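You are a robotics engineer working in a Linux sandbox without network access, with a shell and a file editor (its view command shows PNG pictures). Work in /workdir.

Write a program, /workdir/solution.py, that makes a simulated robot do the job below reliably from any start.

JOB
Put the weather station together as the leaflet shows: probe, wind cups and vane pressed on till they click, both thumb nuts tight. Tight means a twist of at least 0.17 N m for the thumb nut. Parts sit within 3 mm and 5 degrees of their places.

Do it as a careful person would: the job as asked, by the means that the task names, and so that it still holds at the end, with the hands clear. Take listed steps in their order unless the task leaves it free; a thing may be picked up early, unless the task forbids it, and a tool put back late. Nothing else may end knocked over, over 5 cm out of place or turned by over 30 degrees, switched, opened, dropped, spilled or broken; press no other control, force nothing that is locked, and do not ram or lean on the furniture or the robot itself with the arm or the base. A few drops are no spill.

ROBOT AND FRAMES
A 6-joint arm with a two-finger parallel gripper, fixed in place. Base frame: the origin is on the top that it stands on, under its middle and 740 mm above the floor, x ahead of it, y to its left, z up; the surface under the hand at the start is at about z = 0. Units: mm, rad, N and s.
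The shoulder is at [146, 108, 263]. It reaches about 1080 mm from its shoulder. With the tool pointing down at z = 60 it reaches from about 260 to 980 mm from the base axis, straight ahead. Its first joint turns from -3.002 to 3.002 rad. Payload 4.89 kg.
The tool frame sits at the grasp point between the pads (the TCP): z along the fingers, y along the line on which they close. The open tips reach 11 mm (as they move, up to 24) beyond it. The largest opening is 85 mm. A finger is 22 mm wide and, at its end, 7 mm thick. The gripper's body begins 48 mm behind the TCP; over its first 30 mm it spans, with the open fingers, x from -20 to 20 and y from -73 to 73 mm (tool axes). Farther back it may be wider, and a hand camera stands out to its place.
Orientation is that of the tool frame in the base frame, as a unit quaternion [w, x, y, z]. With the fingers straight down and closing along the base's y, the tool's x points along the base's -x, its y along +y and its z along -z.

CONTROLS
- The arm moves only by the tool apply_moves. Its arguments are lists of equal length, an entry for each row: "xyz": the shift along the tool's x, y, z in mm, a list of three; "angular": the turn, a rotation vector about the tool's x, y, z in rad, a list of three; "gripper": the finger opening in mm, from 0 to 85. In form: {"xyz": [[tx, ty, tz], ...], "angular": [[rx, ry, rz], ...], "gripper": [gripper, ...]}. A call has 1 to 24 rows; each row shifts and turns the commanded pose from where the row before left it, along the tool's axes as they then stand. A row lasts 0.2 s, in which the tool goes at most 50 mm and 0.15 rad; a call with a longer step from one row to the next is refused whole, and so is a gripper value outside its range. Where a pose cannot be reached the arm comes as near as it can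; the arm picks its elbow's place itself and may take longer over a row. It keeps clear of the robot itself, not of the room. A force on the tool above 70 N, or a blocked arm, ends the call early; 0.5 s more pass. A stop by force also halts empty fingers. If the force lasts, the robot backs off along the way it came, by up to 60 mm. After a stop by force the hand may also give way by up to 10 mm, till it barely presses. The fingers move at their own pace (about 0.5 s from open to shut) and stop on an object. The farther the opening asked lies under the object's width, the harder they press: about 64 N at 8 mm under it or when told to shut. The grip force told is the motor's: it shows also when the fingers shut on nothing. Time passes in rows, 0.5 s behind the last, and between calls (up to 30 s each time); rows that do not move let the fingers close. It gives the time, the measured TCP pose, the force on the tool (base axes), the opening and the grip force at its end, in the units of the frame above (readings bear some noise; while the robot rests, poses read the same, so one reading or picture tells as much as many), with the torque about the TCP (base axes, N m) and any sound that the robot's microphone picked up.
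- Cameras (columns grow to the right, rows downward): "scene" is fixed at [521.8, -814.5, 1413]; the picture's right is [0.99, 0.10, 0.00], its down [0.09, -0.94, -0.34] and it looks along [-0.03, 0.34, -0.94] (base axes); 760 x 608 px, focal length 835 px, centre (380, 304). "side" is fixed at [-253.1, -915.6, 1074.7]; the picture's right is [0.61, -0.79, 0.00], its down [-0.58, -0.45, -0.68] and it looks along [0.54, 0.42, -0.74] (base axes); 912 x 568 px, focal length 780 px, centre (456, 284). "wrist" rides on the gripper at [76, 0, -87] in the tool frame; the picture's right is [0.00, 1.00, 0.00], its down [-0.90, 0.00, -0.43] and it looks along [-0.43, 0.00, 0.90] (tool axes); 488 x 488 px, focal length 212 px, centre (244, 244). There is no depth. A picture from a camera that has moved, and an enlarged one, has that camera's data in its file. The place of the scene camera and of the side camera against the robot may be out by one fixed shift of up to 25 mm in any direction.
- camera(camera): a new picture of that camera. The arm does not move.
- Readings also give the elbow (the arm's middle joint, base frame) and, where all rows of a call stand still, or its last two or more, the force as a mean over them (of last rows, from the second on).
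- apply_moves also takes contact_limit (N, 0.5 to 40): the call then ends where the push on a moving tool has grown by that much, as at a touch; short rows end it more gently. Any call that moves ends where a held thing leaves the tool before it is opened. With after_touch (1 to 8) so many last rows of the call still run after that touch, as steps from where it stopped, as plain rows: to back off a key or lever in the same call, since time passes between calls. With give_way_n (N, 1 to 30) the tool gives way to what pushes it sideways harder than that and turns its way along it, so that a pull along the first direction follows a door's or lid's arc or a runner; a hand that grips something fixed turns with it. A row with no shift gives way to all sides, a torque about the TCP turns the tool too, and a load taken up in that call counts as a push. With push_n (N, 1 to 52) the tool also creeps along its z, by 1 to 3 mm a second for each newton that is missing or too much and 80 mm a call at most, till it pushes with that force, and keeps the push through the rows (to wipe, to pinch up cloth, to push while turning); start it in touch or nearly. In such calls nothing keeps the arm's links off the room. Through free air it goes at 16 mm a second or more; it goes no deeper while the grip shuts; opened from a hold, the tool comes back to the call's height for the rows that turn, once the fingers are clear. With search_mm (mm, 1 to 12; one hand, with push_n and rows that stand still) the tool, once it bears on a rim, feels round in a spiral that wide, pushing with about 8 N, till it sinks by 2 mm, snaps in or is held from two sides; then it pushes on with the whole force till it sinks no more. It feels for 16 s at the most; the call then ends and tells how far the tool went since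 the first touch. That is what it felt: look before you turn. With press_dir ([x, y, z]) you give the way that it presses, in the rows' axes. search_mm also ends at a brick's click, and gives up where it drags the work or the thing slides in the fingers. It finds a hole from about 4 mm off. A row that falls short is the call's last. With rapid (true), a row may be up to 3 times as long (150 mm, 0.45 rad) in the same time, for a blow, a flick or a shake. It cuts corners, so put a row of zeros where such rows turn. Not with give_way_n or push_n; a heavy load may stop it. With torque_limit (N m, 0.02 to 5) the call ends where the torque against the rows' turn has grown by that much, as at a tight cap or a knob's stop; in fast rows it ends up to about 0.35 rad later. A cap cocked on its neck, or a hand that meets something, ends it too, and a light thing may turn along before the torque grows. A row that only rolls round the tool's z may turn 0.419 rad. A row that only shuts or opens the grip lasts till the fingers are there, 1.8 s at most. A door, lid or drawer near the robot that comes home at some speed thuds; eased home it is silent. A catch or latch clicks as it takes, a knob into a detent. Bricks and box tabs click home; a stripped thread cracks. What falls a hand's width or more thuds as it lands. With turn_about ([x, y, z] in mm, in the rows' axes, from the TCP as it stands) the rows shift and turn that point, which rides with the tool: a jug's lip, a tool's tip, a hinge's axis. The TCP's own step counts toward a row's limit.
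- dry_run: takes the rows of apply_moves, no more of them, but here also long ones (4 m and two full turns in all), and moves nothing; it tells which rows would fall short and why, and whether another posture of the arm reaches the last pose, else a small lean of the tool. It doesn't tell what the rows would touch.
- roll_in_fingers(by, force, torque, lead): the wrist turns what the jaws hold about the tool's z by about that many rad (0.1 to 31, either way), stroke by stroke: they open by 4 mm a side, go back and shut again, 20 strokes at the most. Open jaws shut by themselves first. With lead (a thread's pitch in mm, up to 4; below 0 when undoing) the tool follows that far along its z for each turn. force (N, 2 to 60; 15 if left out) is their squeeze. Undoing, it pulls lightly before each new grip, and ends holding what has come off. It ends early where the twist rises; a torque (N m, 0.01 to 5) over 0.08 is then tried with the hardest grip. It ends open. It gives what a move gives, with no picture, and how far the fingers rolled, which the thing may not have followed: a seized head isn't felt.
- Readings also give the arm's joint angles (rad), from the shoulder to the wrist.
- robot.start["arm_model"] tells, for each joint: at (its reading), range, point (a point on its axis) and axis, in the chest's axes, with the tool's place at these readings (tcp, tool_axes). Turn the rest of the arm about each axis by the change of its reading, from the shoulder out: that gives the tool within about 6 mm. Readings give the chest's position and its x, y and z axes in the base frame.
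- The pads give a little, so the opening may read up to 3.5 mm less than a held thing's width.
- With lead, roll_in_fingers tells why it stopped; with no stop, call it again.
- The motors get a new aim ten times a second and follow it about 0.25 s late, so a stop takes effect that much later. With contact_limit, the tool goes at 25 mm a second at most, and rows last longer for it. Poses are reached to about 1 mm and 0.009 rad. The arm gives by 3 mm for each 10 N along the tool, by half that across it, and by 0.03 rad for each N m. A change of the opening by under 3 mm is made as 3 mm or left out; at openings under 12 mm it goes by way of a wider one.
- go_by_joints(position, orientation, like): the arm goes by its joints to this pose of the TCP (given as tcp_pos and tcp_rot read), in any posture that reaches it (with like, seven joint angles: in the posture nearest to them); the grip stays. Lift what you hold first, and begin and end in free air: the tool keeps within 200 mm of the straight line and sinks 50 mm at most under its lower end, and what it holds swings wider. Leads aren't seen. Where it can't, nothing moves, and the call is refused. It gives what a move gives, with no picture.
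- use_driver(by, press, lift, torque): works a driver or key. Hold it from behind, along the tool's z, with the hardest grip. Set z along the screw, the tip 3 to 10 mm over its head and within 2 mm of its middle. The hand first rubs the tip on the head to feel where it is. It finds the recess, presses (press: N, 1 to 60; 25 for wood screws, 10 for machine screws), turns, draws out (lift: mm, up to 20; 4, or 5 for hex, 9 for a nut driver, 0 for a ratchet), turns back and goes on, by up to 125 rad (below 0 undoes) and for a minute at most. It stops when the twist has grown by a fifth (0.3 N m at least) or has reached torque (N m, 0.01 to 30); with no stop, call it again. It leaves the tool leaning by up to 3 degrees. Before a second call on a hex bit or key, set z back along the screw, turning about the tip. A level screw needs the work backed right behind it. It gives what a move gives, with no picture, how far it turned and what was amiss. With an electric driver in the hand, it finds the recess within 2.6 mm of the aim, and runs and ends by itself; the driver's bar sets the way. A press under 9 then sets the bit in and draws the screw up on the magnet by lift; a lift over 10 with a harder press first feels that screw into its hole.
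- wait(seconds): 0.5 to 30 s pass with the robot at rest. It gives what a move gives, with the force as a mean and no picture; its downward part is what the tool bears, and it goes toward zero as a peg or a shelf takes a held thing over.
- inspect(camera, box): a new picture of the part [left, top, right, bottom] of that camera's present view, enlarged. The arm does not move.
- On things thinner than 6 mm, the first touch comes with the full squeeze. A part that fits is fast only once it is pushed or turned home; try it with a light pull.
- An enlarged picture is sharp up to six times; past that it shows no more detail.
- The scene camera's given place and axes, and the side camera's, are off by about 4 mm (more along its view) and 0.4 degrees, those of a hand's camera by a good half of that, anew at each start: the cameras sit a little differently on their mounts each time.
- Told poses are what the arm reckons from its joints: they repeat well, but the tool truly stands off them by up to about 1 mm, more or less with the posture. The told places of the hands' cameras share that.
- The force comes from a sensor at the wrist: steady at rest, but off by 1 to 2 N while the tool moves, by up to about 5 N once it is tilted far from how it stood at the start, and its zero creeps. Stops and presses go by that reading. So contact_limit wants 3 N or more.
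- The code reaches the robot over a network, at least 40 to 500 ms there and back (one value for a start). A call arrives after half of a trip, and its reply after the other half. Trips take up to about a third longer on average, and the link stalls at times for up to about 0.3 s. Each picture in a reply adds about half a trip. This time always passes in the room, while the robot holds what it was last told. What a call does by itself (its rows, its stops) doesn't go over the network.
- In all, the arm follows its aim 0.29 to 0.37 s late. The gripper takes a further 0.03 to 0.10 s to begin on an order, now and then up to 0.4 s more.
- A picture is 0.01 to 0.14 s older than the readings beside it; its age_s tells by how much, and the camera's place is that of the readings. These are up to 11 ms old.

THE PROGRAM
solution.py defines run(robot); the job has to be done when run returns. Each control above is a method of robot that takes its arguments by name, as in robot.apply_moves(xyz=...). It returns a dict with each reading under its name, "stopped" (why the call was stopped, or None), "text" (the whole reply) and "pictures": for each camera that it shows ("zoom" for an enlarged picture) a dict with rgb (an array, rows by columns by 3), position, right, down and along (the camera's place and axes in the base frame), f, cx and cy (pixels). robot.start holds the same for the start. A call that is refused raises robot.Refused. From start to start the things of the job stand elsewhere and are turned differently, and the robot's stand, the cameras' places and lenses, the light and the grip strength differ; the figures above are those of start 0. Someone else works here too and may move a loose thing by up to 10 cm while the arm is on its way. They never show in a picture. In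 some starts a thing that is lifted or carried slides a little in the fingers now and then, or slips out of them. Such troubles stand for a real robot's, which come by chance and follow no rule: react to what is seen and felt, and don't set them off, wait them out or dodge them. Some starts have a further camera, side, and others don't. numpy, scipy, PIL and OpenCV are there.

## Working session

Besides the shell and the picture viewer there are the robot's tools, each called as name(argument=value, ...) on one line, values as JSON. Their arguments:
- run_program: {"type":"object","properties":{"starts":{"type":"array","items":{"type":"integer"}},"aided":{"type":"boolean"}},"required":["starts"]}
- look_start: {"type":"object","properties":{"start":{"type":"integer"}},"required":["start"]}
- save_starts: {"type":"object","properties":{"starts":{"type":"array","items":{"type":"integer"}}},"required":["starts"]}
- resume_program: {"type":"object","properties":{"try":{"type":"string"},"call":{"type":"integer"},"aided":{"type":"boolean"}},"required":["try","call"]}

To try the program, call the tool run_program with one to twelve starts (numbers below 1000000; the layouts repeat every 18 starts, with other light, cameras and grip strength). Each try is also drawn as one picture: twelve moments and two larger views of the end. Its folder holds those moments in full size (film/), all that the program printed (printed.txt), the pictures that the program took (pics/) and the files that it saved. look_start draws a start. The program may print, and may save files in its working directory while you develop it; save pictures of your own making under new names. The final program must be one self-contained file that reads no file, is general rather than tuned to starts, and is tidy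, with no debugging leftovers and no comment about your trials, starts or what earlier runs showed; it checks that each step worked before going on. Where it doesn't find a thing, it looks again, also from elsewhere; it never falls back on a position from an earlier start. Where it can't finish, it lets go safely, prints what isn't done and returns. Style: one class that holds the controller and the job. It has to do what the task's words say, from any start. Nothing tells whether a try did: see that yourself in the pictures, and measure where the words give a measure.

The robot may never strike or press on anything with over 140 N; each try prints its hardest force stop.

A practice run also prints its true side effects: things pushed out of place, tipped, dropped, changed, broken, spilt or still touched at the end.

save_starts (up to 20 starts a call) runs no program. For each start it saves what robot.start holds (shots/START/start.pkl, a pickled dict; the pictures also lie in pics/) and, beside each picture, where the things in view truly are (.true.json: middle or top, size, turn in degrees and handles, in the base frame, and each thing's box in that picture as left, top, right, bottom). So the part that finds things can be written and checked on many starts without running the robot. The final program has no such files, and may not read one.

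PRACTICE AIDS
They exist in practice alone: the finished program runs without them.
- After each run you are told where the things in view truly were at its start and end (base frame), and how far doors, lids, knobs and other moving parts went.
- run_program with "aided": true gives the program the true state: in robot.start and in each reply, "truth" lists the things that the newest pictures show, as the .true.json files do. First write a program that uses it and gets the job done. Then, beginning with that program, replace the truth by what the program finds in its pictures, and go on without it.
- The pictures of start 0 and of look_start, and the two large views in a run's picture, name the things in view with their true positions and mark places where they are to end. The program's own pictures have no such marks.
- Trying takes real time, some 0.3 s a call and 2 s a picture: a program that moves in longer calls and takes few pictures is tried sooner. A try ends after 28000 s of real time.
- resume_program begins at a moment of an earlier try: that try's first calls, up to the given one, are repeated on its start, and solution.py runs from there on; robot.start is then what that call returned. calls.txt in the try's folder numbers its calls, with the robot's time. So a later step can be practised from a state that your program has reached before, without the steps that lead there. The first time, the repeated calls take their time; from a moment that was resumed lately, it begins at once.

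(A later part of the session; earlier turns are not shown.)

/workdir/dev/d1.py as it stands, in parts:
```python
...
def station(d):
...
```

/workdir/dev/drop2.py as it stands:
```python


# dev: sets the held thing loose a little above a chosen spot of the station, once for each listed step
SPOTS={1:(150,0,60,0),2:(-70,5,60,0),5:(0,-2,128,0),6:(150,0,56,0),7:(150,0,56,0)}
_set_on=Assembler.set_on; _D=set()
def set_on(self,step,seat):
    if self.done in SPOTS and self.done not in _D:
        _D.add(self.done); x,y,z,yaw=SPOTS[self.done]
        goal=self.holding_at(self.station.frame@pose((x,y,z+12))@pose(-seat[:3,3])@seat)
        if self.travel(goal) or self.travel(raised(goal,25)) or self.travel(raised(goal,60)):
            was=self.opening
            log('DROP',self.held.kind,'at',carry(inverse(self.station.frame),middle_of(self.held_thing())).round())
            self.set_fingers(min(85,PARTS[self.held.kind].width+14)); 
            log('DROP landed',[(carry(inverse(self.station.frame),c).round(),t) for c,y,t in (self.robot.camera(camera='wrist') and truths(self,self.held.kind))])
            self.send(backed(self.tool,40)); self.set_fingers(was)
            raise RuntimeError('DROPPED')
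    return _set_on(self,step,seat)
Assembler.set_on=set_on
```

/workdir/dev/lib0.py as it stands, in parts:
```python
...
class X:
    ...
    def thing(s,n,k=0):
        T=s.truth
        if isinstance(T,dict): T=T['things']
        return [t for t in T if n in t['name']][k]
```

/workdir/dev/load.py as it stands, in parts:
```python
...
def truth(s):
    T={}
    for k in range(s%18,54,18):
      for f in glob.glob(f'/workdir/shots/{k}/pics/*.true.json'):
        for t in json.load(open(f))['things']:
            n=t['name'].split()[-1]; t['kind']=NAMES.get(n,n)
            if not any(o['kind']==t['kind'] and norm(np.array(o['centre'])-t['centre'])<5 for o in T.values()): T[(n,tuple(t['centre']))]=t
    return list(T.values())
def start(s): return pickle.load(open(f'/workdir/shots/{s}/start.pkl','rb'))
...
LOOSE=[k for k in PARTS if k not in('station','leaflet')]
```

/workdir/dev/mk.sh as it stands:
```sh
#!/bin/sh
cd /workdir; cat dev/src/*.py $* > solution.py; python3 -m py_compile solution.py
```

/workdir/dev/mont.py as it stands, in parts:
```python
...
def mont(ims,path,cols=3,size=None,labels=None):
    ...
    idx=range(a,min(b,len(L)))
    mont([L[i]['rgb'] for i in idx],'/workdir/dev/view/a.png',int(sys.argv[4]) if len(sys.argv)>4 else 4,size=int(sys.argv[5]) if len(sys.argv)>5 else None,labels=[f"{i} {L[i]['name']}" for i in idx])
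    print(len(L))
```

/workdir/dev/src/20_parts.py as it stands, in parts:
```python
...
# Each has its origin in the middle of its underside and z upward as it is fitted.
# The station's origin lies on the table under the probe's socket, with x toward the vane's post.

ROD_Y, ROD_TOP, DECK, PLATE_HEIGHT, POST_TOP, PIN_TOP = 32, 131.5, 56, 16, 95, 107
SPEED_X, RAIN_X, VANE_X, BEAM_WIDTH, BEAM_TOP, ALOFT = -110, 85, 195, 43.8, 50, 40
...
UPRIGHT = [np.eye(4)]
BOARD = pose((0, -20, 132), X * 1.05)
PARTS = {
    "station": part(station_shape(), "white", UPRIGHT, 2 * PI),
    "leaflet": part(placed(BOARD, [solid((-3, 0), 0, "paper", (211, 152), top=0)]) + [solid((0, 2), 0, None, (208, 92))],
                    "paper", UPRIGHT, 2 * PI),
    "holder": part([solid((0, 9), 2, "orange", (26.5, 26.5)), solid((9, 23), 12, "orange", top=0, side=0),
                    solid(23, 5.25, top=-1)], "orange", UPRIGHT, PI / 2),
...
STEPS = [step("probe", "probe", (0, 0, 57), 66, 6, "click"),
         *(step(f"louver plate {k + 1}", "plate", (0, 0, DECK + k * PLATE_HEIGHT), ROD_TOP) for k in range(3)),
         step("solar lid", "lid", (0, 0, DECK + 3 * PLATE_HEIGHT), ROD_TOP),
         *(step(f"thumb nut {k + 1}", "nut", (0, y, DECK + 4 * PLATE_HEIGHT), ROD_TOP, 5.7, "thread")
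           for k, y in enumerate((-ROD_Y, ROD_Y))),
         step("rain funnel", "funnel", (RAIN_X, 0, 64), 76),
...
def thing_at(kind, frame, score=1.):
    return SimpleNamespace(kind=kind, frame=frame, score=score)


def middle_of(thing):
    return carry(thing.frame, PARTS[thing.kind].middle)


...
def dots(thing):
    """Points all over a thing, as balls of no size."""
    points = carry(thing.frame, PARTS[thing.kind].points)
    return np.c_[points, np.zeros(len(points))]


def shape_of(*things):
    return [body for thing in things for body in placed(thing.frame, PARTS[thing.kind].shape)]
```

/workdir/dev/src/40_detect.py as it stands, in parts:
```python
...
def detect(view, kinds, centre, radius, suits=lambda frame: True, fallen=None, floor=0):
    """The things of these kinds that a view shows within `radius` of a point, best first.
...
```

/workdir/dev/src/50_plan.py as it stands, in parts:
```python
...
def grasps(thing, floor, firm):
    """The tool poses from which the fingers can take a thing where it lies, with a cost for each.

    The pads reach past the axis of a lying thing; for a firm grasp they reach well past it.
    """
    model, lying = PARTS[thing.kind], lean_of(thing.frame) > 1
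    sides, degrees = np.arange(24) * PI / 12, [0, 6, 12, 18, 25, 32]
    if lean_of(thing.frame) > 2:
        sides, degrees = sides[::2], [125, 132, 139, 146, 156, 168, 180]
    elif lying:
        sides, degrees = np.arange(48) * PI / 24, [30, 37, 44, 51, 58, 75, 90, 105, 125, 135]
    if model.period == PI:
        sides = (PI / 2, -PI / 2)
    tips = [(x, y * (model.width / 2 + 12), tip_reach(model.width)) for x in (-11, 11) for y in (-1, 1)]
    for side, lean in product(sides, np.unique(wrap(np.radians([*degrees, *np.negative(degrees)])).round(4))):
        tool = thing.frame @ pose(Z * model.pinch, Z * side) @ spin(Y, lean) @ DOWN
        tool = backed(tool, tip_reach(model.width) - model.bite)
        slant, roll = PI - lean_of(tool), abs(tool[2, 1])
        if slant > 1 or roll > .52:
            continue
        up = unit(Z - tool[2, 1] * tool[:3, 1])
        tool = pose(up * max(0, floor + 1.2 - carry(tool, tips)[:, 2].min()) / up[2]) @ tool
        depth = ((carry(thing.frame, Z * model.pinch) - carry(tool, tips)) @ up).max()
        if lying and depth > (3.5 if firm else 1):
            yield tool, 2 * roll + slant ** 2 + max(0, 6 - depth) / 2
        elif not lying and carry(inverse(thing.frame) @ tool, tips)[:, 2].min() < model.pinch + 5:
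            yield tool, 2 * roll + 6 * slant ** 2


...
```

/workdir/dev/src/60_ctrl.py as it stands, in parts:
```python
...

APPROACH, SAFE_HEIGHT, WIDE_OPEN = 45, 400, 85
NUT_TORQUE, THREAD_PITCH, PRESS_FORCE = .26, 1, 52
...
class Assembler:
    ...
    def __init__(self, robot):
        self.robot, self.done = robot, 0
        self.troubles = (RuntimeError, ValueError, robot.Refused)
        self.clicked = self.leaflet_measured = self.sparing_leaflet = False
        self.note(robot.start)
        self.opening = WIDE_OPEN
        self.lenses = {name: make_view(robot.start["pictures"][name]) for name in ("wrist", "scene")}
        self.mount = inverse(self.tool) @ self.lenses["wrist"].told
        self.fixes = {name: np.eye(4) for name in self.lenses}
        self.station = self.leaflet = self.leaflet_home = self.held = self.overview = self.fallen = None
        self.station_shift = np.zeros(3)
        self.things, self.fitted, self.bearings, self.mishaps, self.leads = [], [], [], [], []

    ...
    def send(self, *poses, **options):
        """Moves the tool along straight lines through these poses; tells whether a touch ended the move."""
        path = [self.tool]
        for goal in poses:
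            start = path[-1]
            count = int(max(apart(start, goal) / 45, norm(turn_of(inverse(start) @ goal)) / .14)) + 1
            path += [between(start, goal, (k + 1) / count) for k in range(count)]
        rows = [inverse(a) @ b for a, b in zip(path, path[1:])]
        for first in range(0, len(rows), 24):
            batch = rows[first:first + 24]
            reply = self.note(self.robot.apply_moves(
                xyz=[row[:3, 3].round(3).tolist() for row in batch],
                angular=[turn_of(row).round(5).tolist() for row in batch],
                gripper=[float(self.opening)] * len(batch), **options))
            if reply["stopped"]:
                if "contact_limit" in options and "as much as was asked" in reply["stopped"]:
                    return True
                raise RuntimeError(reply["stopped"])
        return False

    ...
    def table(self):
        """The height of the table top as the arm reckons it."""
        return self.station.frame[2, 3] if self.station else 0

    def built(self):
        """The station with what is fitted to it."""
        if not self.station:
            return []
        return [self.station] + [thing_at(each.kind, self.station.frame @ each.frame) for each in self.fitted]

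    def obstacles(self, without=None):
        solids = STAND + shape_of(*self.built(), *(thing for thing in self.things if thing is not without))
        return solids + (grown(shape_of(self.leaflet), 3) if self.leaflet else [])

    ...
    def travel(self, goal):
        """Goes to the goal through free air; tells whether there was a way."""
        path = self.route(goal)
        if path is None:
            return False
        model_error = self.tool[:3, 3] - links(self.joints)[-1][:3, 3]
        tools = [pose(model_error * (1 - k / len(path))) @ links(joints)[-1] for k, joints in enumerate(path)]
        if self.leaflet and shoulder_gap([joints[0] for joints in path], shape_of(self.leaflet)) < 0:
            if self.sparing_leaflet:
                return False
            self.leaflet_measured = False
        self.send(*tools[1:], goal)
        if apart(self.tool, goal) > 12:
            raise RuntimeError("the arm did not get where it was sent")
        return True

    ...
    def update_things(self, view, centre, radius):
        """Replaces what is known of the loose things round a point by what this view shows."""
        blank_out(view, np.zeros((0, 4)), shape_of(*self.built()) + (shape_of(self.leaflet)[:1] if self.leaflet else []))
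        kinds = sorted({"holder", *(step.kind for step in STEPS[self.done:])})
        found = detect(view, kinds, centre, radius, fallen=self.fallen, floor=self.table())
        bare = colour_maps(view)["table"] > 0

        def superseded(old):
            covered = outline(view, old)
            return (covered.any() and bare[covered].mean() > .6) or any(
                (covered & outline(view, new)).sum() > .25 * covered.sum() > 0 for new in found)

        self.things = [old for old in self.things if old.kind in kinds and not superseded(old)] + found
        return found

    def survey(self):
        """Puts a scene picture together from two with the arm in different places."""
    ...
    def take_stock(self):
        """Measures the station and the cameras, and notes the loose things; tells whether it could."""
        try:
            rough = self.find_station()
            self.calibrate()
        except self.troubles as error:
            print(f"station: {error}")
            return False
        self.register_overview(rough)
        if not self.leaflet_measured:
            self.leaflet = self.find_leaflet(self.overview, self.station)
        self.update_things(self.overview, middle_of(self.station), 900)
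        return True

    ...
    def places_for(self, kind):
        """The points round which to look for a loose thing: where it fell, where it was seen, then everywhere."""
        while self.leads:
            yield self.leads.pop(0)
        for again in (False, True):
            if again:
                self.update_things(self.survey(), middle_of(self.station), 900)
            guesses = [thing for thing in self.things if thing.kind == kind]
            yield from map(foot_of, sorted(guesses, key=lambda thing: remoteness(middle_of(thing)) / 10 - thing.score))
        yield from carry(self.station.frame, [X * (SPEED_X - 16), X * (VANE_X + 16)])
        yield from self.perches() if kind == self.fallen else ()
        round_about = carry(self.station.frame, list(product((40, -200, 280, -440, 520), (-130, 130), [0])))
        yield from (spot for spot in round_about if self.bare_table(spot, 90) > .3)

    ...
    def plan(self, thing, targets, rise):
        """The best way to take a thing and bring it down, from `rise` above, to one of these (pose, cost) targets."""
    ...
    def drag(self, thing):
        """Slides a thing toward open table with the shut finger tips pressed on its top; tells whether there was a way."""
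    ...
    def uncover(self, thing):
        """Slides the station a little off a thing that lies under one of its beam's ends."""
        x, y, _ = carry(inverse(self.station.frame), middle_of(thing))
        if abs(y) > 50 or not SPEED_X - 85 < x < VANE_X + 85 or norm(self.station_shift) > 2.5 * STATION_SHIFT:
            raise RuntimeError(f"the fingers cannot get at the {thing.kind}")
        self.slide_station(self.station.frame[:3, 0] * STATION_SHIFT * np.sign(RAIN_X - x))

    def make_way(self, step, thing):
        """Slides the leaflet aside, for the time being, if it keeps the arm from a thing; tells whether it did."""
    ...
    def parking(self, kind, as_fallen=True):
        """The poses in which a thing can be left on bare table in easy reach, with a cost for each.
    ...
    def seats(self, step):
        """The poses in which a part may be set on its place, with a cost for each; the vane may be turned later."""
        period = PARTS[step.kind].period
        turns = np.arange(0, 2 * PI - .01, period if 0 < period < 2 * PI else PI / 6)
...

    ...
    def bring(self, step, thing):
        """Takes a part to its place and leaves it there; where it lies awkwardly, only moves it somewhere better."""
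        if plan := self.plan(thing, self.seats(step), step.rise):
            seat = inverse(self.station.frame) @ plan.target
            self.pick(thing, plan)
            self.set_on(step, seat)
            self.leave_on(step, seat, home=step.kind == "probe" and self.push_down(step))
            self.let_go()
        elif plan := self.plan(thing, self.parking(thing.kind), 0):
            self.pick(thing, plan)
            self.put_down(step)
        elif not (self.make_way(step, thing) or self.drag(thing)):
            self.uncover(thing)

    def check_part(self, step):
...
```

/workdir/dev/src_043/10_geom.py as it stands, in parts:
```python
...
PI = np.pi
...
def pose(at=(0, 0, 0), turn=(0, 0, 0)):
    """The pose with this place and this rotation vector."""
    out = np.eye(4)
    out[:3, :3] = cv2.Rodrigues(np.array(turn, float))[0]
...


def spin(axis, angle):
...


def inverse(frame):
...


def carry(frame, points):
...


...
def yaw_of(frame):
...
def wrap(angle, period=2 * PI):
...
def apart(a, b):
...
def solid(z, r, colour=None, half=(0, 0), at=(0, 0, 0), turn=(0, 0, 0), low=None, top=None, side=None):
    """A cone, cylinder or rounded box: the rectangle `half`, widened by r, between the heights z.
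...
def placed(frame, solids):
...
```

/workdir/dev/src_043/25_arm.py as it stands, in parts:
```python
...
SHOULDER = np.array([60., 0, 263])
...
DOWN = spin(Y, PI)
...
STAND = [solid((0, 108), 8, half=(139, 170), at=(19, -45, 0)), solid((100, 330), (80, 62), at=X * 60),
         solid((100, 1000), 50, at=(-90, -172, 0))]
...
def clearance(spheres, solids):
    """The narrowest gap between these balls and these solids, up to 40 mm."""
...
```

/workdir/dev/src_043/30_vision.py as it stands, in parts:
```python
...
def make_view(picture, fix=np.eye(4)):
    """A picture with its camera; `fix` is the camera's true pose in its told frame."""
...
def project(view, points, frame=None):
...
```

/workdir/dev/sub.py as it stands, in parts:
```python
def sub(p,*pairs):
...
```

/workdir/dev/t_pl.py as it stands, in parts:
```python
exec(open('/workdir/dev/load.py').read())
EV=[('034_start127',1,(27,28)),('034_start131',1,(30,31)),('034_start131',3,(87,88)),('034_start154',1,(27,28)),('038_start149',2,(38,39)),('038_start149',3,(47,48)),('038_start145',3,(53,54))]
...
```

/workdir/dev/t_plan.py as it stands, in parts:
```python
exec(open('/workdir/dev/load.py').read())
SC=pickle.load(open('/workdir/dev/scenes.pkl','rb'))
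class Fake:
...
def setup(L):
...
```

```bash
cd /workdir && cat > dev/t_rail.py <<'E'
exec(open('/workdir/dev/load.py').read())
SC=pickle.load(open('/workdir/dev/scenes.pkl','rb'))
ims=[]
for L in range(18):
    lf=[t for t in SC[L] if t.kind=='leaflet']; st=[t for t in SC[L] if t.kind=='station'][0]
    if not lf: print(L,'no leaflet'); continue
    F=lf[0].frame; I=inverse(F)
    P=np.array([carry(I,middle_of(t)) for t in SC[L] if t.kind in LOOSE])
    Q=np.array([carry(inverse(st.frame),middle_of(t)) for t in SC[L] if t.kind in LOOSE])
    print(L,'station',(I@st.frame)[:2,3].round(),np.degrees(yaw_of(I@st.frame)).round(),'shoulder',carry(I,SHOULDER)[:2].round(),'parts in leaflet',P.min(0)[:2].round(),P.max(0)[:2].round(),'in station',Q.min(0)[:2].round(),Q.max(0)[:2].round())
    for k in (L,L+18,L+36):
        if not os.path.exists(f'/workdir/shots/{k}'): continue
        S=start(k)
        if 'side' in S['pictures']: break
    v=make_view(S['pictures']['side' if 'side' in S['pictures'] else 'scene'])
    xs,ys=np.meshgrid(np.arange(-1000,1000,4),np.arange(500,-700,-4))
    g=carry(F,np.dstack([xs,ys,0*xs]))
    im=cv2.remap(v.rgb,project(v,g).astype(np.float32),None,cv2.INTER_LINEAR)
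    for y in (0,100,200,300): cv2.line(im,(0,(500-y)//4),(500,(500-y)//4),(255,0,0),1)
    cv2.putText(im,str(L),(4,20),0,.7,(255,255,0),2); ims.append(im)
mont(ims,'/workdir/dev/view/a.png',4)
E
python3 dev/t_rail.py
```

```text
0 station [ -57. -296.] 7.0 shoulder [-485.  -97.] parts in leaflet [-413. -465.] [ 371. -110.] in station [-364. -184.] [447. 133.]
1 station [ -12. -188.] -8.0 shoulder [ 433. -444.] parts in leaflet [-461. -462.] [ 326. -131.] in station [-413. -287.] [327. 104.]
2 station [ -88. -384.] 167.0 shoulder [-523.   14.] parts in leaflet [-691. -514.] [ 278. -195.] in station [-347. -128.] [612. 141.]
3 station [  61. -242.] -22.0 shoulder [-392. -103.] parts in leaflet [-422. -476.] [436. -61.] in station [-395. -350.] [373. 293.]
4 station [ -57. -299.] 1.0 shoulder [-375.  -62.] parts in leaflet [-505. -485.] [ 378. -182.] in station [-450. -191.] [437. 110.]
5 station [  60. -337.] 11.0 shoulder [446. -17.] parts in leaflet [-403. -514.] [ 419. -175.] in station [-484. -171.] [360. 144.]
6 station [-115. -344.] -2.0 shoulder [ 438. -123.] parts in leaflet [-549. -489.] [ 349. -192.] in station [-439. -137.] [466. 153.]
7 station [ -23. -351.] 6.0 shoulder [-455. -190.] parts in leaflet [-469. -512.] [ 446. -174.] in station [-457. -171.] [465. 161.]
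8 station [ -38. -336.] -10.0 shoulder [-442.  -37.] parts in leaflet [-568. -529.] [ 403. -198.] in station [-517. -179.] [433. 156.]
9 station [ -93. -309.] -12.0 shoulder [-368.   12.] parts in leaflet [-635. -482.] [ 363. -133.] in station [-530. -119.] [475. 138.]
10 station [ -22. -366.] -10.0 shoulder [-419.  -25.] parts in leaflet [-494. -534.] [ 498. -229.] in station [-479. -175.] [515. 197.]
11 station [-123. -333.] 4.0 shoulder [-412.  -59.] parts in leaflet [-617. -492.] [ 278. -173.] in station [-497. -148.] [412. 162.]
12 station [-110. -345.] 1.0 shoulder [-518.  -78.] parts in leaflet [-536. -485.] [ 424. -154.] in station [-428. -144.] [532. 188.]
13 station [   4. -324.] -0.0 shoulder [-413.  -66.] parts in leaflet [-445. -465.] [ 497. -153.] in station [-449. -141.] [493. 170.]
14 station [ 476. -457.] 138.0 shoulder [ 627. -950.] parts in leaflet [  38. -633.] [ 799. -204.] in station [-353. -160.] [466. 151.]
15 station [   8. -306.] -1.0 shoulder [517. -78.] parts in leaflet [-413. -498.] [ 440. -166.] in station [-422. -193.] [433. 142.]
16 station [  31. -335.] 4.0 shoulder [-350. -153.] parts in leaflet [-422. -487.] [ 538. -204.] in station [-463. -127.] [509. 134.]
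17 station [ -89. -341.] -0.0 shoulder [-499.  -44.] parts in leaflet [-576. -473.] [ 420. -158.] in station [-486. -132.] [509. 183.]
```

View /workdir/dev/view/a.png

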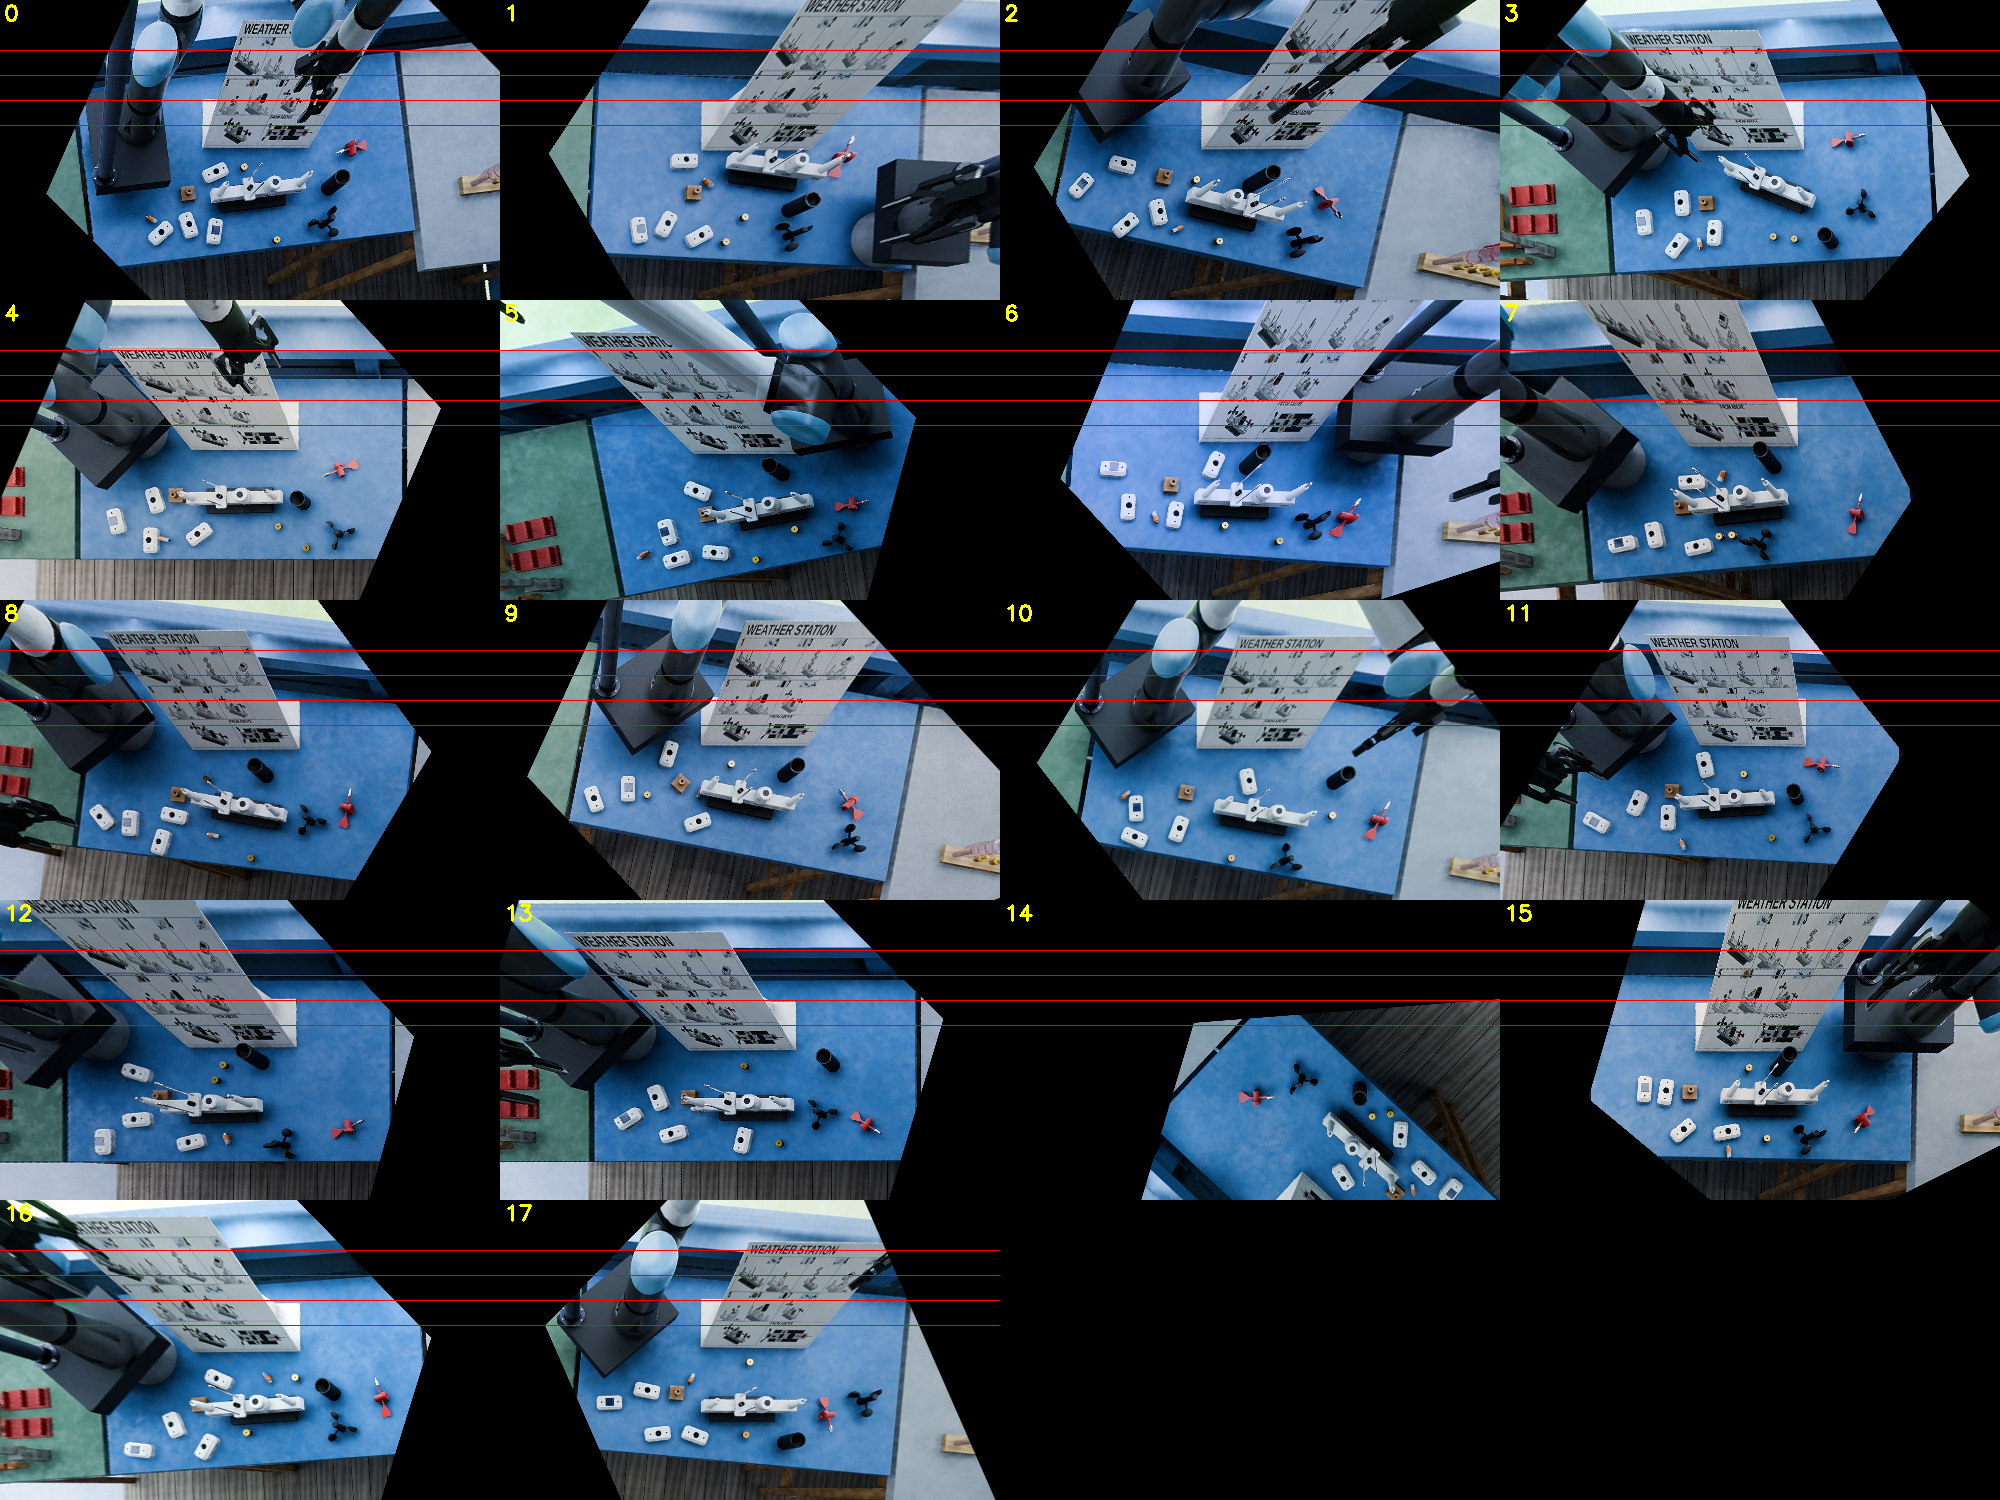

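```bash
cd /workdir && cat dev/sub.py && python3 - <<'E'
exec(open('/workdir/dev/sub.py').read())
sub('20_parts.py',
('''BOARD = pose((0, -20, 132), X * 1.05)
''','''BOARD = pose((0, -20, 132), X * 1.05)
RAILING = [solid((0, 150), 0, half=(1500, 300), at=Y * 475, turn=Z * turn) for turn in (-.15, .15)]
'''),
("# The station's origin lies on the table under the probe's socket, with x toward the vane's post.\n",
 "# The station's origin lies on the table under the probe's socket, with x toward the vane's post.\n# The railing is given in the frame of the leaflet, which stands roughly parallel to it.\n"))
sub('60_ctrl.py',
('''                raise RuntimeError(reply["stopped"])
''','''                self.mishaps.append(path[-1])
                raise RuntimeError("the arm was stopped on its way")
'''),
('''    def obstacles(self, without=None):
        solids = STAND + shape_of(*self.built(), *(thing for thing in self.things if thing is not without))
''','''    def railing(self):
        return placed(self.leaflet.frame, RAILING) if self.leaflet else []

    def obstacles(self, without=None):
        solids = STAND + self.railing() + shape_of(*self.built(), *(each for each in self.things if each is not without))
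'''),
('''        if apart(self.tool, goal) > 12:
''','''        if apart(self.tool, goal) > 12:
            self.mishaps.append(goal)
'''),
('''        found = detect(view, kinds, centre, radius, fallen=self.fallen, floor=self.table())
''','''        found = [thing for thing in detect(view, kinds, centre, radius, fallen=self.fallen, floor=self.table())
                 if clearance(dots(thing), self.railing()) > 0]
'''),
('self.update_things(self.overview, middle_of(self.station), 900)','self.update_things(self.overview, middle_of(self.station), WORK_RADIUS)'),
('self.update_things(self.survey(), middle_of(self.station), 900)','self.update_things(self.survey(), middle_of(self.station), WORK_RADIUS)'),
('APPROACH, SAFE_HEIGHT, WIDE_OPEN = 45, 400, 85','APPROACH, SAFE_HEIGHT, WIDE_OPEN, WORK_RADIUS = 45, 400, 85, 780'),
('''        elif not (self.make_way(step, thing) or self.drag(thing)):
            self.uncover(thing)
''','''        elif not (self.make_way(step, thing) or self.drag(thing)):
            self.uncover(thing)
'''))
sub('50_plan.py',
('''    The pads reach past the axis of a lying thing; for a firm grasp they reach well past it.
''','''    The pads reach past the axis of a lying thing; for a firm grasp they reach well past it,
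    and they take a plate by its middle only.
'''),
('''    if model.period == PI:
        sides = (PI / 2, -PI / 2)
''','''    shifts = (0, 24, -24) if model.period == PI and not firm else (0,)
    if model.period == PI:
        sides = (PI / 2, -PI / 2)
'''),
('''    for side, lean in product(sides, np.unique(wrap(np.radians([*degrees, *np.negative(degrees)])).round(4))):
        tool = thing.frame @ pose(Z * model.pinch, Z * side) @ spin(Y, lean) @ DOWN
''','''    leans = np.unique(wrap(np.radians([*degrees, *np.negative(degrees)])).round(4))
    for side, lean, shift in product(sides, leans, shifts):
        tool = thing.frame @ pose((0, shift, model.pinch), Z * side) @ spin(Y, lean) @ DOWN
'''),
('''            yield tool, 2 * roll + slant ** 2 + max(0, 6 - depth) / 2
''','''            yield tool, 2 * roll + slant ** 2 + max(0, 6 - depth) / 2 + abs(shift) / 5
'''),
('''            yield tool, 2 * roll + 6 * slant ** 2
''','''            yield tool, 2 * roll + 6 * slant ** 2 + abs(shift) / 5
'''))
E
cat dev/t_pl.py | head -30; cat dev/t_fall.py; grep -n "DROP\|>drag\|>make_way\|  at \|>pick\|>fit" runs/047_start1*/log.txt | cut -c1-170
```

```text
def sub(p,*pairs):
    p='/workdir/dev/src/'+p; s=open(p).read()
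    for a,b in pairs:
        assert a in s,(p,a[:70])
        s=s.replace(a,b)
    open(p,'w').write(s)
def cut(p,a,b,new):
    p='/workdir/dev/src/'+p; s=open(p).read(); i=s.index(a); j=s.index(b,i) if b else len(s)
    open(p,'w').write(s[:i]+new+s[j:])
exec(open('/workdir/dev/load.py').read())
EV=[('034_start127',1,(27,28)),('034_start131',1,(30,31)),('034_start131',3,(87,88)),('034_start154',1,(27,28)),('038_start149',2,(38,39)),('038_start149',3,(47,48)),('038_start145',3,(53,54))]
ims=[]
for run,k,ids in EV:
    S=state(run,k); A=Assembler.__new__(Assembler); vars(A).update(vars(S)); A.things=[]
    views=[make_view(pic_of(run,i),S.fixes['wrist']) for i in ids]
    c=back_project(views[0],np.array(views[0].rgb.shape[:2])/2,8)
    F=detect(views[0],['plate'],c,40,fallen='plate')
    if not F: print(run,'none'); continue
    th=F[0]; t0=time.time(); out=[]
    for slack in (5,2):
        A.measure_among(th,views,landings(th,A.table()),slack); out.append((round(th.score,2),np.degrees(lean_of(th.frame)).round(1)))
    fl=thing_at('plate',th.frame@overturned(16)); A.measure_among(fl,views,[s for s in landings(fl,A.table()) if s[0][2,2]*th.frame[2,2]<0],2)
    print(run,ids,out,'other way',round(fl.score,2),round(time.time()-t0))
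    ims.append(cv2.resize(overlay(views[1],PARTS['plate'].shape,th.frame),(300,300)))
while len(ims)%4: ims.append(ims[0]*0)
cv2.imwrite('dev/view/a.png',np.vstack([np.hstack(ims[i:i+4]) for i in range(0,len(ims),4)])[...,::-1])
# dry test: can a part that has fallen anywhere be brought to its seat?
exec(open('/workdir/dev/t_plan.py').read().split("if __name__")[0])
import random
class Dry2(Dry):
    def measure_held(s): pass
    def pick(s,thing,plan):
        s.opening=s.width=plan.opening
        if not s.travel(backed(thing.frame@plan.grasp,APPROACH)):
            s.mishaps.append(thing.frame@plan.grasp); raise RuntimeError('noway')
        s.things=[o for o in s.things if o is not thing]; s.held=thing_at(thing.kind,inverse(plan.grasp)); s.opening=s.width=PARTS[thing.kind].width
    def let_go(s):
        t=Assembler.let_go(s); m=PARTS[t.kind]
        if abs(lean_of(t.frame)-LEANING)<.1:
            s.out.append('lean'); t.frame=pose(middle_of(t)*(1,1,0)+unit(t.frame[:3,2]*(1,1,0))*-30,Z*yaw_of(t.frame))
        else: t.frame=raised(t.frame,4); s.out.append('park%.0f'%np.degrees(lean_of(t.frame)))
        return t
rng=np.random.default_rng(int(sys.argv[2]))
for L in eval(sys.argv[1]):
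  for k in eval(sys.argv[3]):
    A=setup(L); A.__class__=Dry2; st=STEPS[k]; m=PARTS[st.kind]; A.out=[]; t0=time.time()
    for s in STEPS[:k+1]:
        c=[t for t in A.things if t.kind==s.kind]
        if c: t=min(c,key=lambda t:remoteness(middle_of(t))); A.things=[o for o in A.things if o is not t]; A.overview.bare |= cv2.dilate(outline(A.overview, t).astype(np.uint8), np.ones((19, 19))) > 0
        if s is not st: A.fitted.append(thing_at(s.kind,s.seat))
    src=middle_of(t); dst=carry(A.station.frame,st.seat[:3,3]); rests=m.falls or m.rests
    for _ in range(500):
        p=(src+(dst-src)*rng.random()+rng.normal(0,50,3))*(1,1,0); rest=rests[rng.integers(len(rests))]
        f=pose(p,Z*rng.random()*7)@pose(-carry(rest,m.middle)*(1,1,0))@rest
        pts=carry(f,m.points)
        if clearance(np.c_[pts,0*pts[:,0]],A.obstacles())>1 and A.bare_table(p,m.radius)>.5: break
    t=thing_at(st.kind,f); A.things.append(t); A.fallen=st.kind; ok=False
    for r in range(7):
        try:
            if not A.look_down_at(np.append(middle_of(t)[:2],8),270,[A.station]): A.out.append('NOLOOK')
            if A.plan(t,A.seats(st),st.rise): ok=True; break
            if pl:=A.plan(t,A.parking(t.kind),0): A.pick(t,pl); A.put_down(st); t=A.things[-1]
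            elif A.drag(t): A.out.append('drag')
            else: A.uncover(t); A.out.append('uncover')
        except RuntimeError as e:
            A.out.append(str(e)[:25])
            if A.held: break
    print(L,st.kind,'%.0f'%np.degrees(lean_of(f)),carry(inverse(A.station.frame),p)[:2].round(),'OK' if ok else 'FAIL',*A.out,f'{time.time()-t0:.0f}s',flush=True)
runs/047_start163/log.txt:14:>fit probe #25
runs/047_start163/log.txt:20:  at [ 697. -184.    8.] r 663.0
runs/047_start163/log.txt:21:>pick probe  #30
runs/047_start163/log.txt:39:>fit louver plate 1 #62
runs/047_start163/log.txt:42:  at [718.  27.   8.] r 658.0
runs/047_start163/log.txt:43:>pick plate  #66
runs/047_start163/log.txt:48:DROP plate at [148.   1. 105.]
runs/047_start163/log.txt:49:DROP landed [(array([-274.,    6.,    8.]), 0), (array([147.,   1.,  58.]), 0), (array([-310., -250.,    8.]), 0)]
runs/047_start163/log.txt:50:!set_on RuntimeError('DROPPED') tcp [ 372. -220.  158.] F [ 0.1  0.6 -0.3]
runs/047_start163/log.txt:62:  at [ 373. -221.   58.] r 384.0
runs/047_start163/log.txt:63:>make_way louver plate 1 plate #101
runs/047_start163/log.txt:64:>drag plate #101
runs/047_start163/log.txt:80:  at [851. -13.   8.] r 791.0
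runs/047_start163/log.txt:81:>pick plate  #121
runs/047_start163/log.txt:97:>fit louver plate 2 #146
runs/047_start163/log.txt:103:  at [ 793. -265.    8.] r 779.0
runs/047_start163/log.txt:104:>pick plate  #152
runs/047_start163/log.txt:109:DROP plate at [-70.   4. 140.]
runs/047_start163/log.txt:110:DROP landed [(array([-67.,   2.,  58.]), 0), (array([151.,  69.,  31.]), 28), (array([ 1., -0., 64.]), 0)]
runs/047_start163/log.txt:111:!set_on RuntimeError('DROPPED') tcp [ 589. -244.  194.] F [-0.1  0.4 -0.3]
runs/047_start170/log.txt:14:>fit probe #25
runs/047_start170/log.txt:20:  at [572.   1.   7.] r 512.0
runs/047_start170/log.txt:21:>pick probe  #30
runs/047_start170/log.txt:38:  at [685. 112.   7.] r 635.0
runs/047_start170/log.txt:39:>pick probe  #67
runs/047_start170/log.txt:56:>fit louver plate 1 #101
runs/047_start170/log.txt:59:  at [ 464. -180.    8.] r 442.0
runs/047_start170/log.txt:60:>pick plate  #105
runs/047_start170/log.txt:65:DROP plate at [150.  -0. 105.]
runs/047_start170/log.txt:66:DROP landed [(array([-516., -124.,    8.]), 0), (array([-236.,  -67.,    8.]), 0), (array([151.,   1.,  58.]), 0)]
runs/047_start170/log.txt:67:!set_on RuntimeError('DROPPED') tcp [658. 233. 158.] F [ 0.8 -0.8 -0.3]
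runs/047_start170/log.txt:79:  at [659. 234.  58.] r 643.0
runs/047_start170/log.txt:80:>make_way louver plate 1 plate #142
runs/047_start170/log.txt:81:>drag plate #142
runs/047_start170/log.txt:93:  at [415. -74.   8.] r 362.0
runs/047_start170/log.txt:94:>pick plate  #159
runs/047_start170/log.txt:110:>fit louver plate 2 #181
runs/047_start170/log.txt:116:  at [ 243. -302.    8.] r 353.0
runs/047_start170/log.txt:117:>pick plate  #187
runs/047_start170/log.txt:122:DROP plate at [-71.   7. 141.]
runs/047_start170/log.txt:123:DROP landed [(array([-66.,   8.,  58.]), 0), (array([-1.,  1., 64.]), 0), (array([152.,  92.,  15.]), 7)]
runs/047_start170/log.txt:124:!set_on RuntimeError('DROPPED') tcp [488.  91. 194.] F [ 0.3 -0.9  0. ]
runs/047_start170/log.txt:136:  at [492.  95.  58.] r 442.0
runs/047_start170/log.txt:137:>make_way louver plate 2 plate #223
runs/047_start170/log.txt:138:>drag plate #223
runs/047_start170/log.txt:147:  at [599. 302.  15.] r 618.0
runs/047_start170/log.txt:148:>pick plate  #240
runs/047_start170/log.txt:164:>fit louver plate 3 #265
runs/047_start170/log.txt:183:  at [490.  98.  58.] r 441.0
runs/047_start170/log.txt:184:>make_way louver plate 3 plate #303
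runs/047_start170/log.txt:185:>drag plate #303
runs/047_start170/log.txt:210:  at [490.  98.  58.] r 441.0
runs/047_start170/log.txt:211:>make_way louver plate 3 plate #349
runs/047_start170/log.txt:212:>drag plate #349
runs/047_start170/log.txt:237:  at [490.  99.  58.] r 441.0
runs/047_start170/log.txt:238:>make_way louver plate 3 plate #396
runs/047_start170/log.txt:239:>drag plate #396
```

```bash
cd /workdir && sed -i 's/shifts = (0, 24, -24)/shifts = (0, 30, -30)/' dev/src/50_plan.py && cat > dev/t_aloft.py <<'E'
exec(open('/workdir/dev/t_plan.py').read().split("if __name__")[0])
for L in (1,8,0,5):
    A=setup(L); out=[]
    for k,(kind,x,y,z,yaw,rest) in [(1,('plate',149,1,50,0,0)),(2,('plate',-67,3,50,0,0)),(2,('plate',-62,-8,50,.1,1)),(4,('lid',147,10,50,.1,0)),(5,('nut',0,-2,121.1,0,0)),(6,('nut',150,0,50,0,0)),(6,('nut',-60,5,50,0,2)),(6,('nut',85,0,76,0,0)),(7,('funnel',148,0,50,0,0))]:
        A=setup(L); st=STEPS[k]; A.fitted=[thing_at(s.kind,s.seat) for s in STEPS[:k]]; A.fallen=kind; m=PARTS[kind]
        t=thing_at(kind,A.station.frame@pose((x,y,z),Z*yaw)@(m.rests+m.falls)[rest]); A.things.append(t); t0=time.time()
        p=A.plan(t,A.seats(st),st.rise); q=p or A.plan(t,A.parking(kind),0)
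        out.append(f"{kind}{x}:{'SEAT' if p else 'park' if q else 'NONE'}"+(f"{q.grasp[:3,3].round().astype(int).tolist()}" if q else '')+f'{time.time()-t0:.0f}s')
    print(L,*out,flush=True)
E
python3 dev/t_aloft.py
```

```text
1 plate149:park[0, 35, 25]1s plate-67:NONE1s plate-62:NONE1s lid147:park[0, 35, 25]2s nut0:SEAT[0, 0, 27]3s nut150:SEAT[0, 0, 27]3s nut-60:park[-4, 0, -14]6s nut85:SEAT[0, 0, 27]3s funnel148:SEAT[0, 0, 51]0s
8 plate149:park[0, 32, 24]1s plate-67:NONE1s plate-62:NONE1s lid147:park[0, 30, 22]0s nut0:SEAT[0, 0, 27]3s nut150:SEAT[0, 0, 27]3s nut-60:park[-3, 2, -14]5s nut85:SEAT[0, 0, 27]3s funnel148:SEAT[0, 0, 51]0s
0 plate149:park[0, 32, 24]0s plate-67:NONE1s plate-62:NONE1s lid147:park[0, 30, 22]0s nut0:SEAT[0, 0, 27]3s nut150:SEAT[0, 0, 27]3s nut-60:park[-4, 0, -14]5s nut85:SEAT[0, 0, 27]3s funnel148:SEAT[0, 0, 51]0s
5 plate149:park[0, 32, 24]1s plate-67:NONE1s plate-62:NONE1s lid147:park[0, 30, 22]1s nut0:SEAT[0, 0, 27]3s nut150:SEAT[0, 0, 27]3s nut-60:park[-4, 0, -14]5s nut85:SEAT[0, 0, 27]3s funnel148:SEAT[0, 0, 51]0s
```

```bash
cd /workdir && python3 - <<'E'
import pickle,numpy as np
exec(open('/workdir/dev/load.py').read())
SC=pickle.load(open('/workdir/dev/scenes.pkl','rb'))
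# true leaflet of layout 14 from the truth files
for L in (14,):
    print([ (t['centre'],t['yaw']) for t in truth(L) if t['kind']=='leaflet'], [(t.frame[:3,3].round(),np.degrees(yaw_of(t.frame)).round()) for t in SC[L] if t.kind=='leaflet'])
for L in (13,15):
    print([ (t['centre'],t['yaw']) for t in truth(L) if t['kind']=='leaflet'], [(t.frame[:3,3].round(),np.degrees(yaw_of(t.frame)).round()) for t in SC[L] if t.kind=='leaflet'])
E
grep -h "leaflet \[" runs/04*_start158/log.txt | head -3
```

```text
[] [(array([ 322., 1107.,    0.]), np.float64(-47.0))]
[([305.0, 339.0, 133.0], 45.0)] [(array([305., 339.,   0.]), np.float64(45.0))]
[([-9.0, -518.0, 133.0], 91.0)] [(array([  -9., -518.,    0.]), np.float64(91.0))]
  leaflet [-24.  360.2] 90.0
  leaflet [-38.9 356.4] 87.1
  leaflet [-40.4 356.3] 86.8
```

```bash
cd /workdir && sed -n '136,146p;183,192p' runs/047_start170/log.txt | cut -c1-260; sed -n '140,175p' runs/047_start170/calls.txt | cut -c1-100 | head -5; awk 'NR>=224 && NR<=234' runs/047_start170/calls.txt | cut -c1-160
```

```text
  at [492.  95.  58.] r 442.0
>make_way louver plate 2 plate #223
>drag plate #223
  fit66 measure 0.92 [-0.11  0.15  0.  ] [-0. -0.  0.] 
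  #227 t462.6 apply_moves {'contact_limit': 3} z[477.4, 111.1, 89.9] F[0.2, -0.5, 1.6] T[0.07, 0.0, 0.0] w0.0 stop=stopped in row 1: TOUCH {}
>find plate #229
>survey #232
  fit68 among 0.90 [0. 0. 0.] [] 
  among 0.9 lean 8.0
  fit70 among 0.91 [0. 0. 0.] [] 
  among 0.91 lean 8.0
  at [490.  98.  58.] r 441.0
>make_way louver plate 3 plate #303
>drag plate #303
  fit93 measure 0.89 [ 0.05 -0.07  0.  ] [ 0.    -0.     0.004] 
  #307 t668.3 apply_moves {'contact_limit': 3} z[475.2, 113.9, 89.9] F[0.7, -0.9, 1.7] T[0.15, 0.06, 0.0] w0.0 stop=stopped in row 1: TOUCH {}
>find plate #309
  fit95 among 0.01 [0. 0. 0.] [] 
  among 0.05 lean 0.0
  fit97 among 0.01 [0. 0. 0.] [] 
  among 0.03 lean 0.0
140 277.2 s inspect
141 280.3 s apply_moves
142 280.5 s inspect
143 288.7 s apply_moves
144 293.2 s apply_moves
224 455.4 s apply_moves
225 459.9 s apply_moves
226 460.1 s inspect
227 462.6 s apply_moves
228 465.9 s apply_moves
229 467.0 s apply_moves
230 469.6 s apply_moves
231 471.9 s apply_moves
232 472.1 s camera
233 472.9 s camera
234 476.7 s apply_moves
```

```bash
cd /workdir && sed -i 's/^SPOTS=.*/SPOTS={1:(150,0,60,0),3:(95,8,90,0),5:(0,-2,128,0),6:(150,0,56,0),7:(150,0,56,0)}/' dev/drop2.py && dev/mk.sh dev/hooks.py dev/drop2.py dev/e6.py
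```

```text
(no output)
```

run_program(starts=[163,170], aided=true)

```text
start 163: the program ran to its end; ended at 1820 s after 694 calls; force stops 0; side effects: none; picture: runs/048_start163/film.png
truly, at the start (base frame, mm): weather station base middle [476.0, -229.0, 66.0], turned 175.0 degrees; louver plate middle [792.0, -264.0, 8.0], turned -87.0 degrees; louver plate middle [717.0, 28.0, 8.0], turned 122.0 degrees; louver plate middle [851.0, -12.0, 8.0], turned -25.0 degrees; solar lid middle [955.0, 16.0, 9.0], turned 11.0 degrees; rain funnel middle [363.0, -97.0, 30.0], turned -173.0 degrees; temperature probe middle [696.0, -183.0, 8.0], turned 147.0 degrees; thumb nut middle [618.0, 47.0, 7.0], turned 18.0 degrees; thumb nut middle [549.0, -53.0, 7.0], turned -97.0 degrees; wind cup wheel middle [368.0, 21.0, 25.0], turned 87.0 degrees; wind vane middle [184.0, -307.0, 14.0], turned 77.0 degrees
truly, at the end (base frame, mm): weather station base middle [476.0, -229.0, 66.0], turned 175.0 degrees; louver plate middle [393.0, -303.0, 8.0], turned -91.0 degrees; louver plate middle [520.0, -233.0, 64.0], turned -5.0 degrees; louver plate middle [518.0, -233.0, 80.0], turned 175.0 degrees; solar lid middle [955.0, 16.0, 9.0], turned 11.0 degrees; rain funnel middle [363.0, -97.0, 30.0], turned -173.0 degrees; temperature probe middle [519.0, -233.0, 80.0], turned 175.0 degrees; thumb nut middle [618.0, 47.0, 7.0], turned 18.0 degrees; thumb nut middle [549.0, -53.0, 7.0], turned -97.0 degrees; wind cup wheel middle [368.0, 21.0, 25.0], turned 87.0 degrees; wind vane middle [184.0, -307.0, 14.0], turned 77.0 degrees; weather station leaflet middle [516.0, -422.0, 133.0], turned -177.0 degrees
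louver plate 1: DROPPED
louver plate 2: the arm was stopped on its way
louver plate 2: the arm was stopped on its way
louver plate 3: no loose plate is to be seen
louver plate 3: the fingers cannot get at the plate
louver plate 3: no loose plate is to be seen
louver plate 3: no loose plate is to be seen
louver plate 3: no loose plate is to be seen
Stopped: the louver plate 3 could not be fitted. Not done: louver plate 3, solar lid, thumb nut 1, thumb nut 2, rain funnel, wind cups, wind vane.

start 170: the program ran to its end; ended at 1267 s after 675 calls; force stops 0; side effects: none; picture: runs/048_start170/film.png
truly, at the start (base frame, mm): weather station base middle [576.0, 163.0, 66.0], turned 42.0 degrees; louver plate middle [242.0, -302.0, 8.0], turned 90.0 degrees; louver plate middle [414.0, -73.0, 8.0], turned -51.0 degrees; louver plate middle [463.0, -179.0, 8.0], turned 35.0 degrees; solar lid middle [328.0, -230.0, 9.0], turned -132.0 degrees; rain funnel middle [507.0, 311.0, 30.0], turned 18.0 degrees; temperature probe middle [571.0, 2.0, 8.0], turned 41.0 degrees; thumb nut middle [735.0, 65.0, 7.0], turned 147.0 degrees; thumb nut middle [381.0, 119.0, 7.0], turned -122.0 degrees; wind cup wheel middle [773.0, 349.0, 25.0], turned 50.0 degrees; wind vane middle [813.0, 484.0, 14.0], turned -53.0 degrees; probe holder middle [361.0, -7.0, 12.0], turned 45.0 degrees
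truly, at the end (base frame, mm): weather station base middle [604.0, 186.0, 66.0], turned 41.0 degrees; louver plate middle [572.0, 157.0, 96.0], turned 42.0 degrees; louver plate middle [573.0, 157.0, 64.0], turned -139.0 degrees; louver plate middle [572.0, 157.0, 80.0], turned 41.0 degrees; solar lid middle [572.0, 157.0, 113.0], turned -138.0 degrees; rain funnel middle [636.0, 214.0, 94.0], turned 113.0 degrees; temperature probe middle [572.0, 157.0, 81.0], turned 174.0 degrees; thumb nut middle [551.0, 181.0, 133.0], turned 65.0 degrees; thumb nut middle [593.0, 133.0, 133.0], turned -60.0 degrees; wind cup wheel middle [499.0, 94.0, 120.0], turned 42.0 degrees; wind vane middle [718.0, 286.0, 120.0], turned 41.0 degrees
probe: the probe is no longer where it was
louver plate 1: DROPPED
louver plate 3: the arm was stopped on its way
thumb nut 1: the arm was stopped on its way
thumb nut 1: DROPPED
thumb nut 2: DROPPED
thumb nut 2: the arm was stopped on its way
rain funnel: DROPPED
The weather station is assembled.
```

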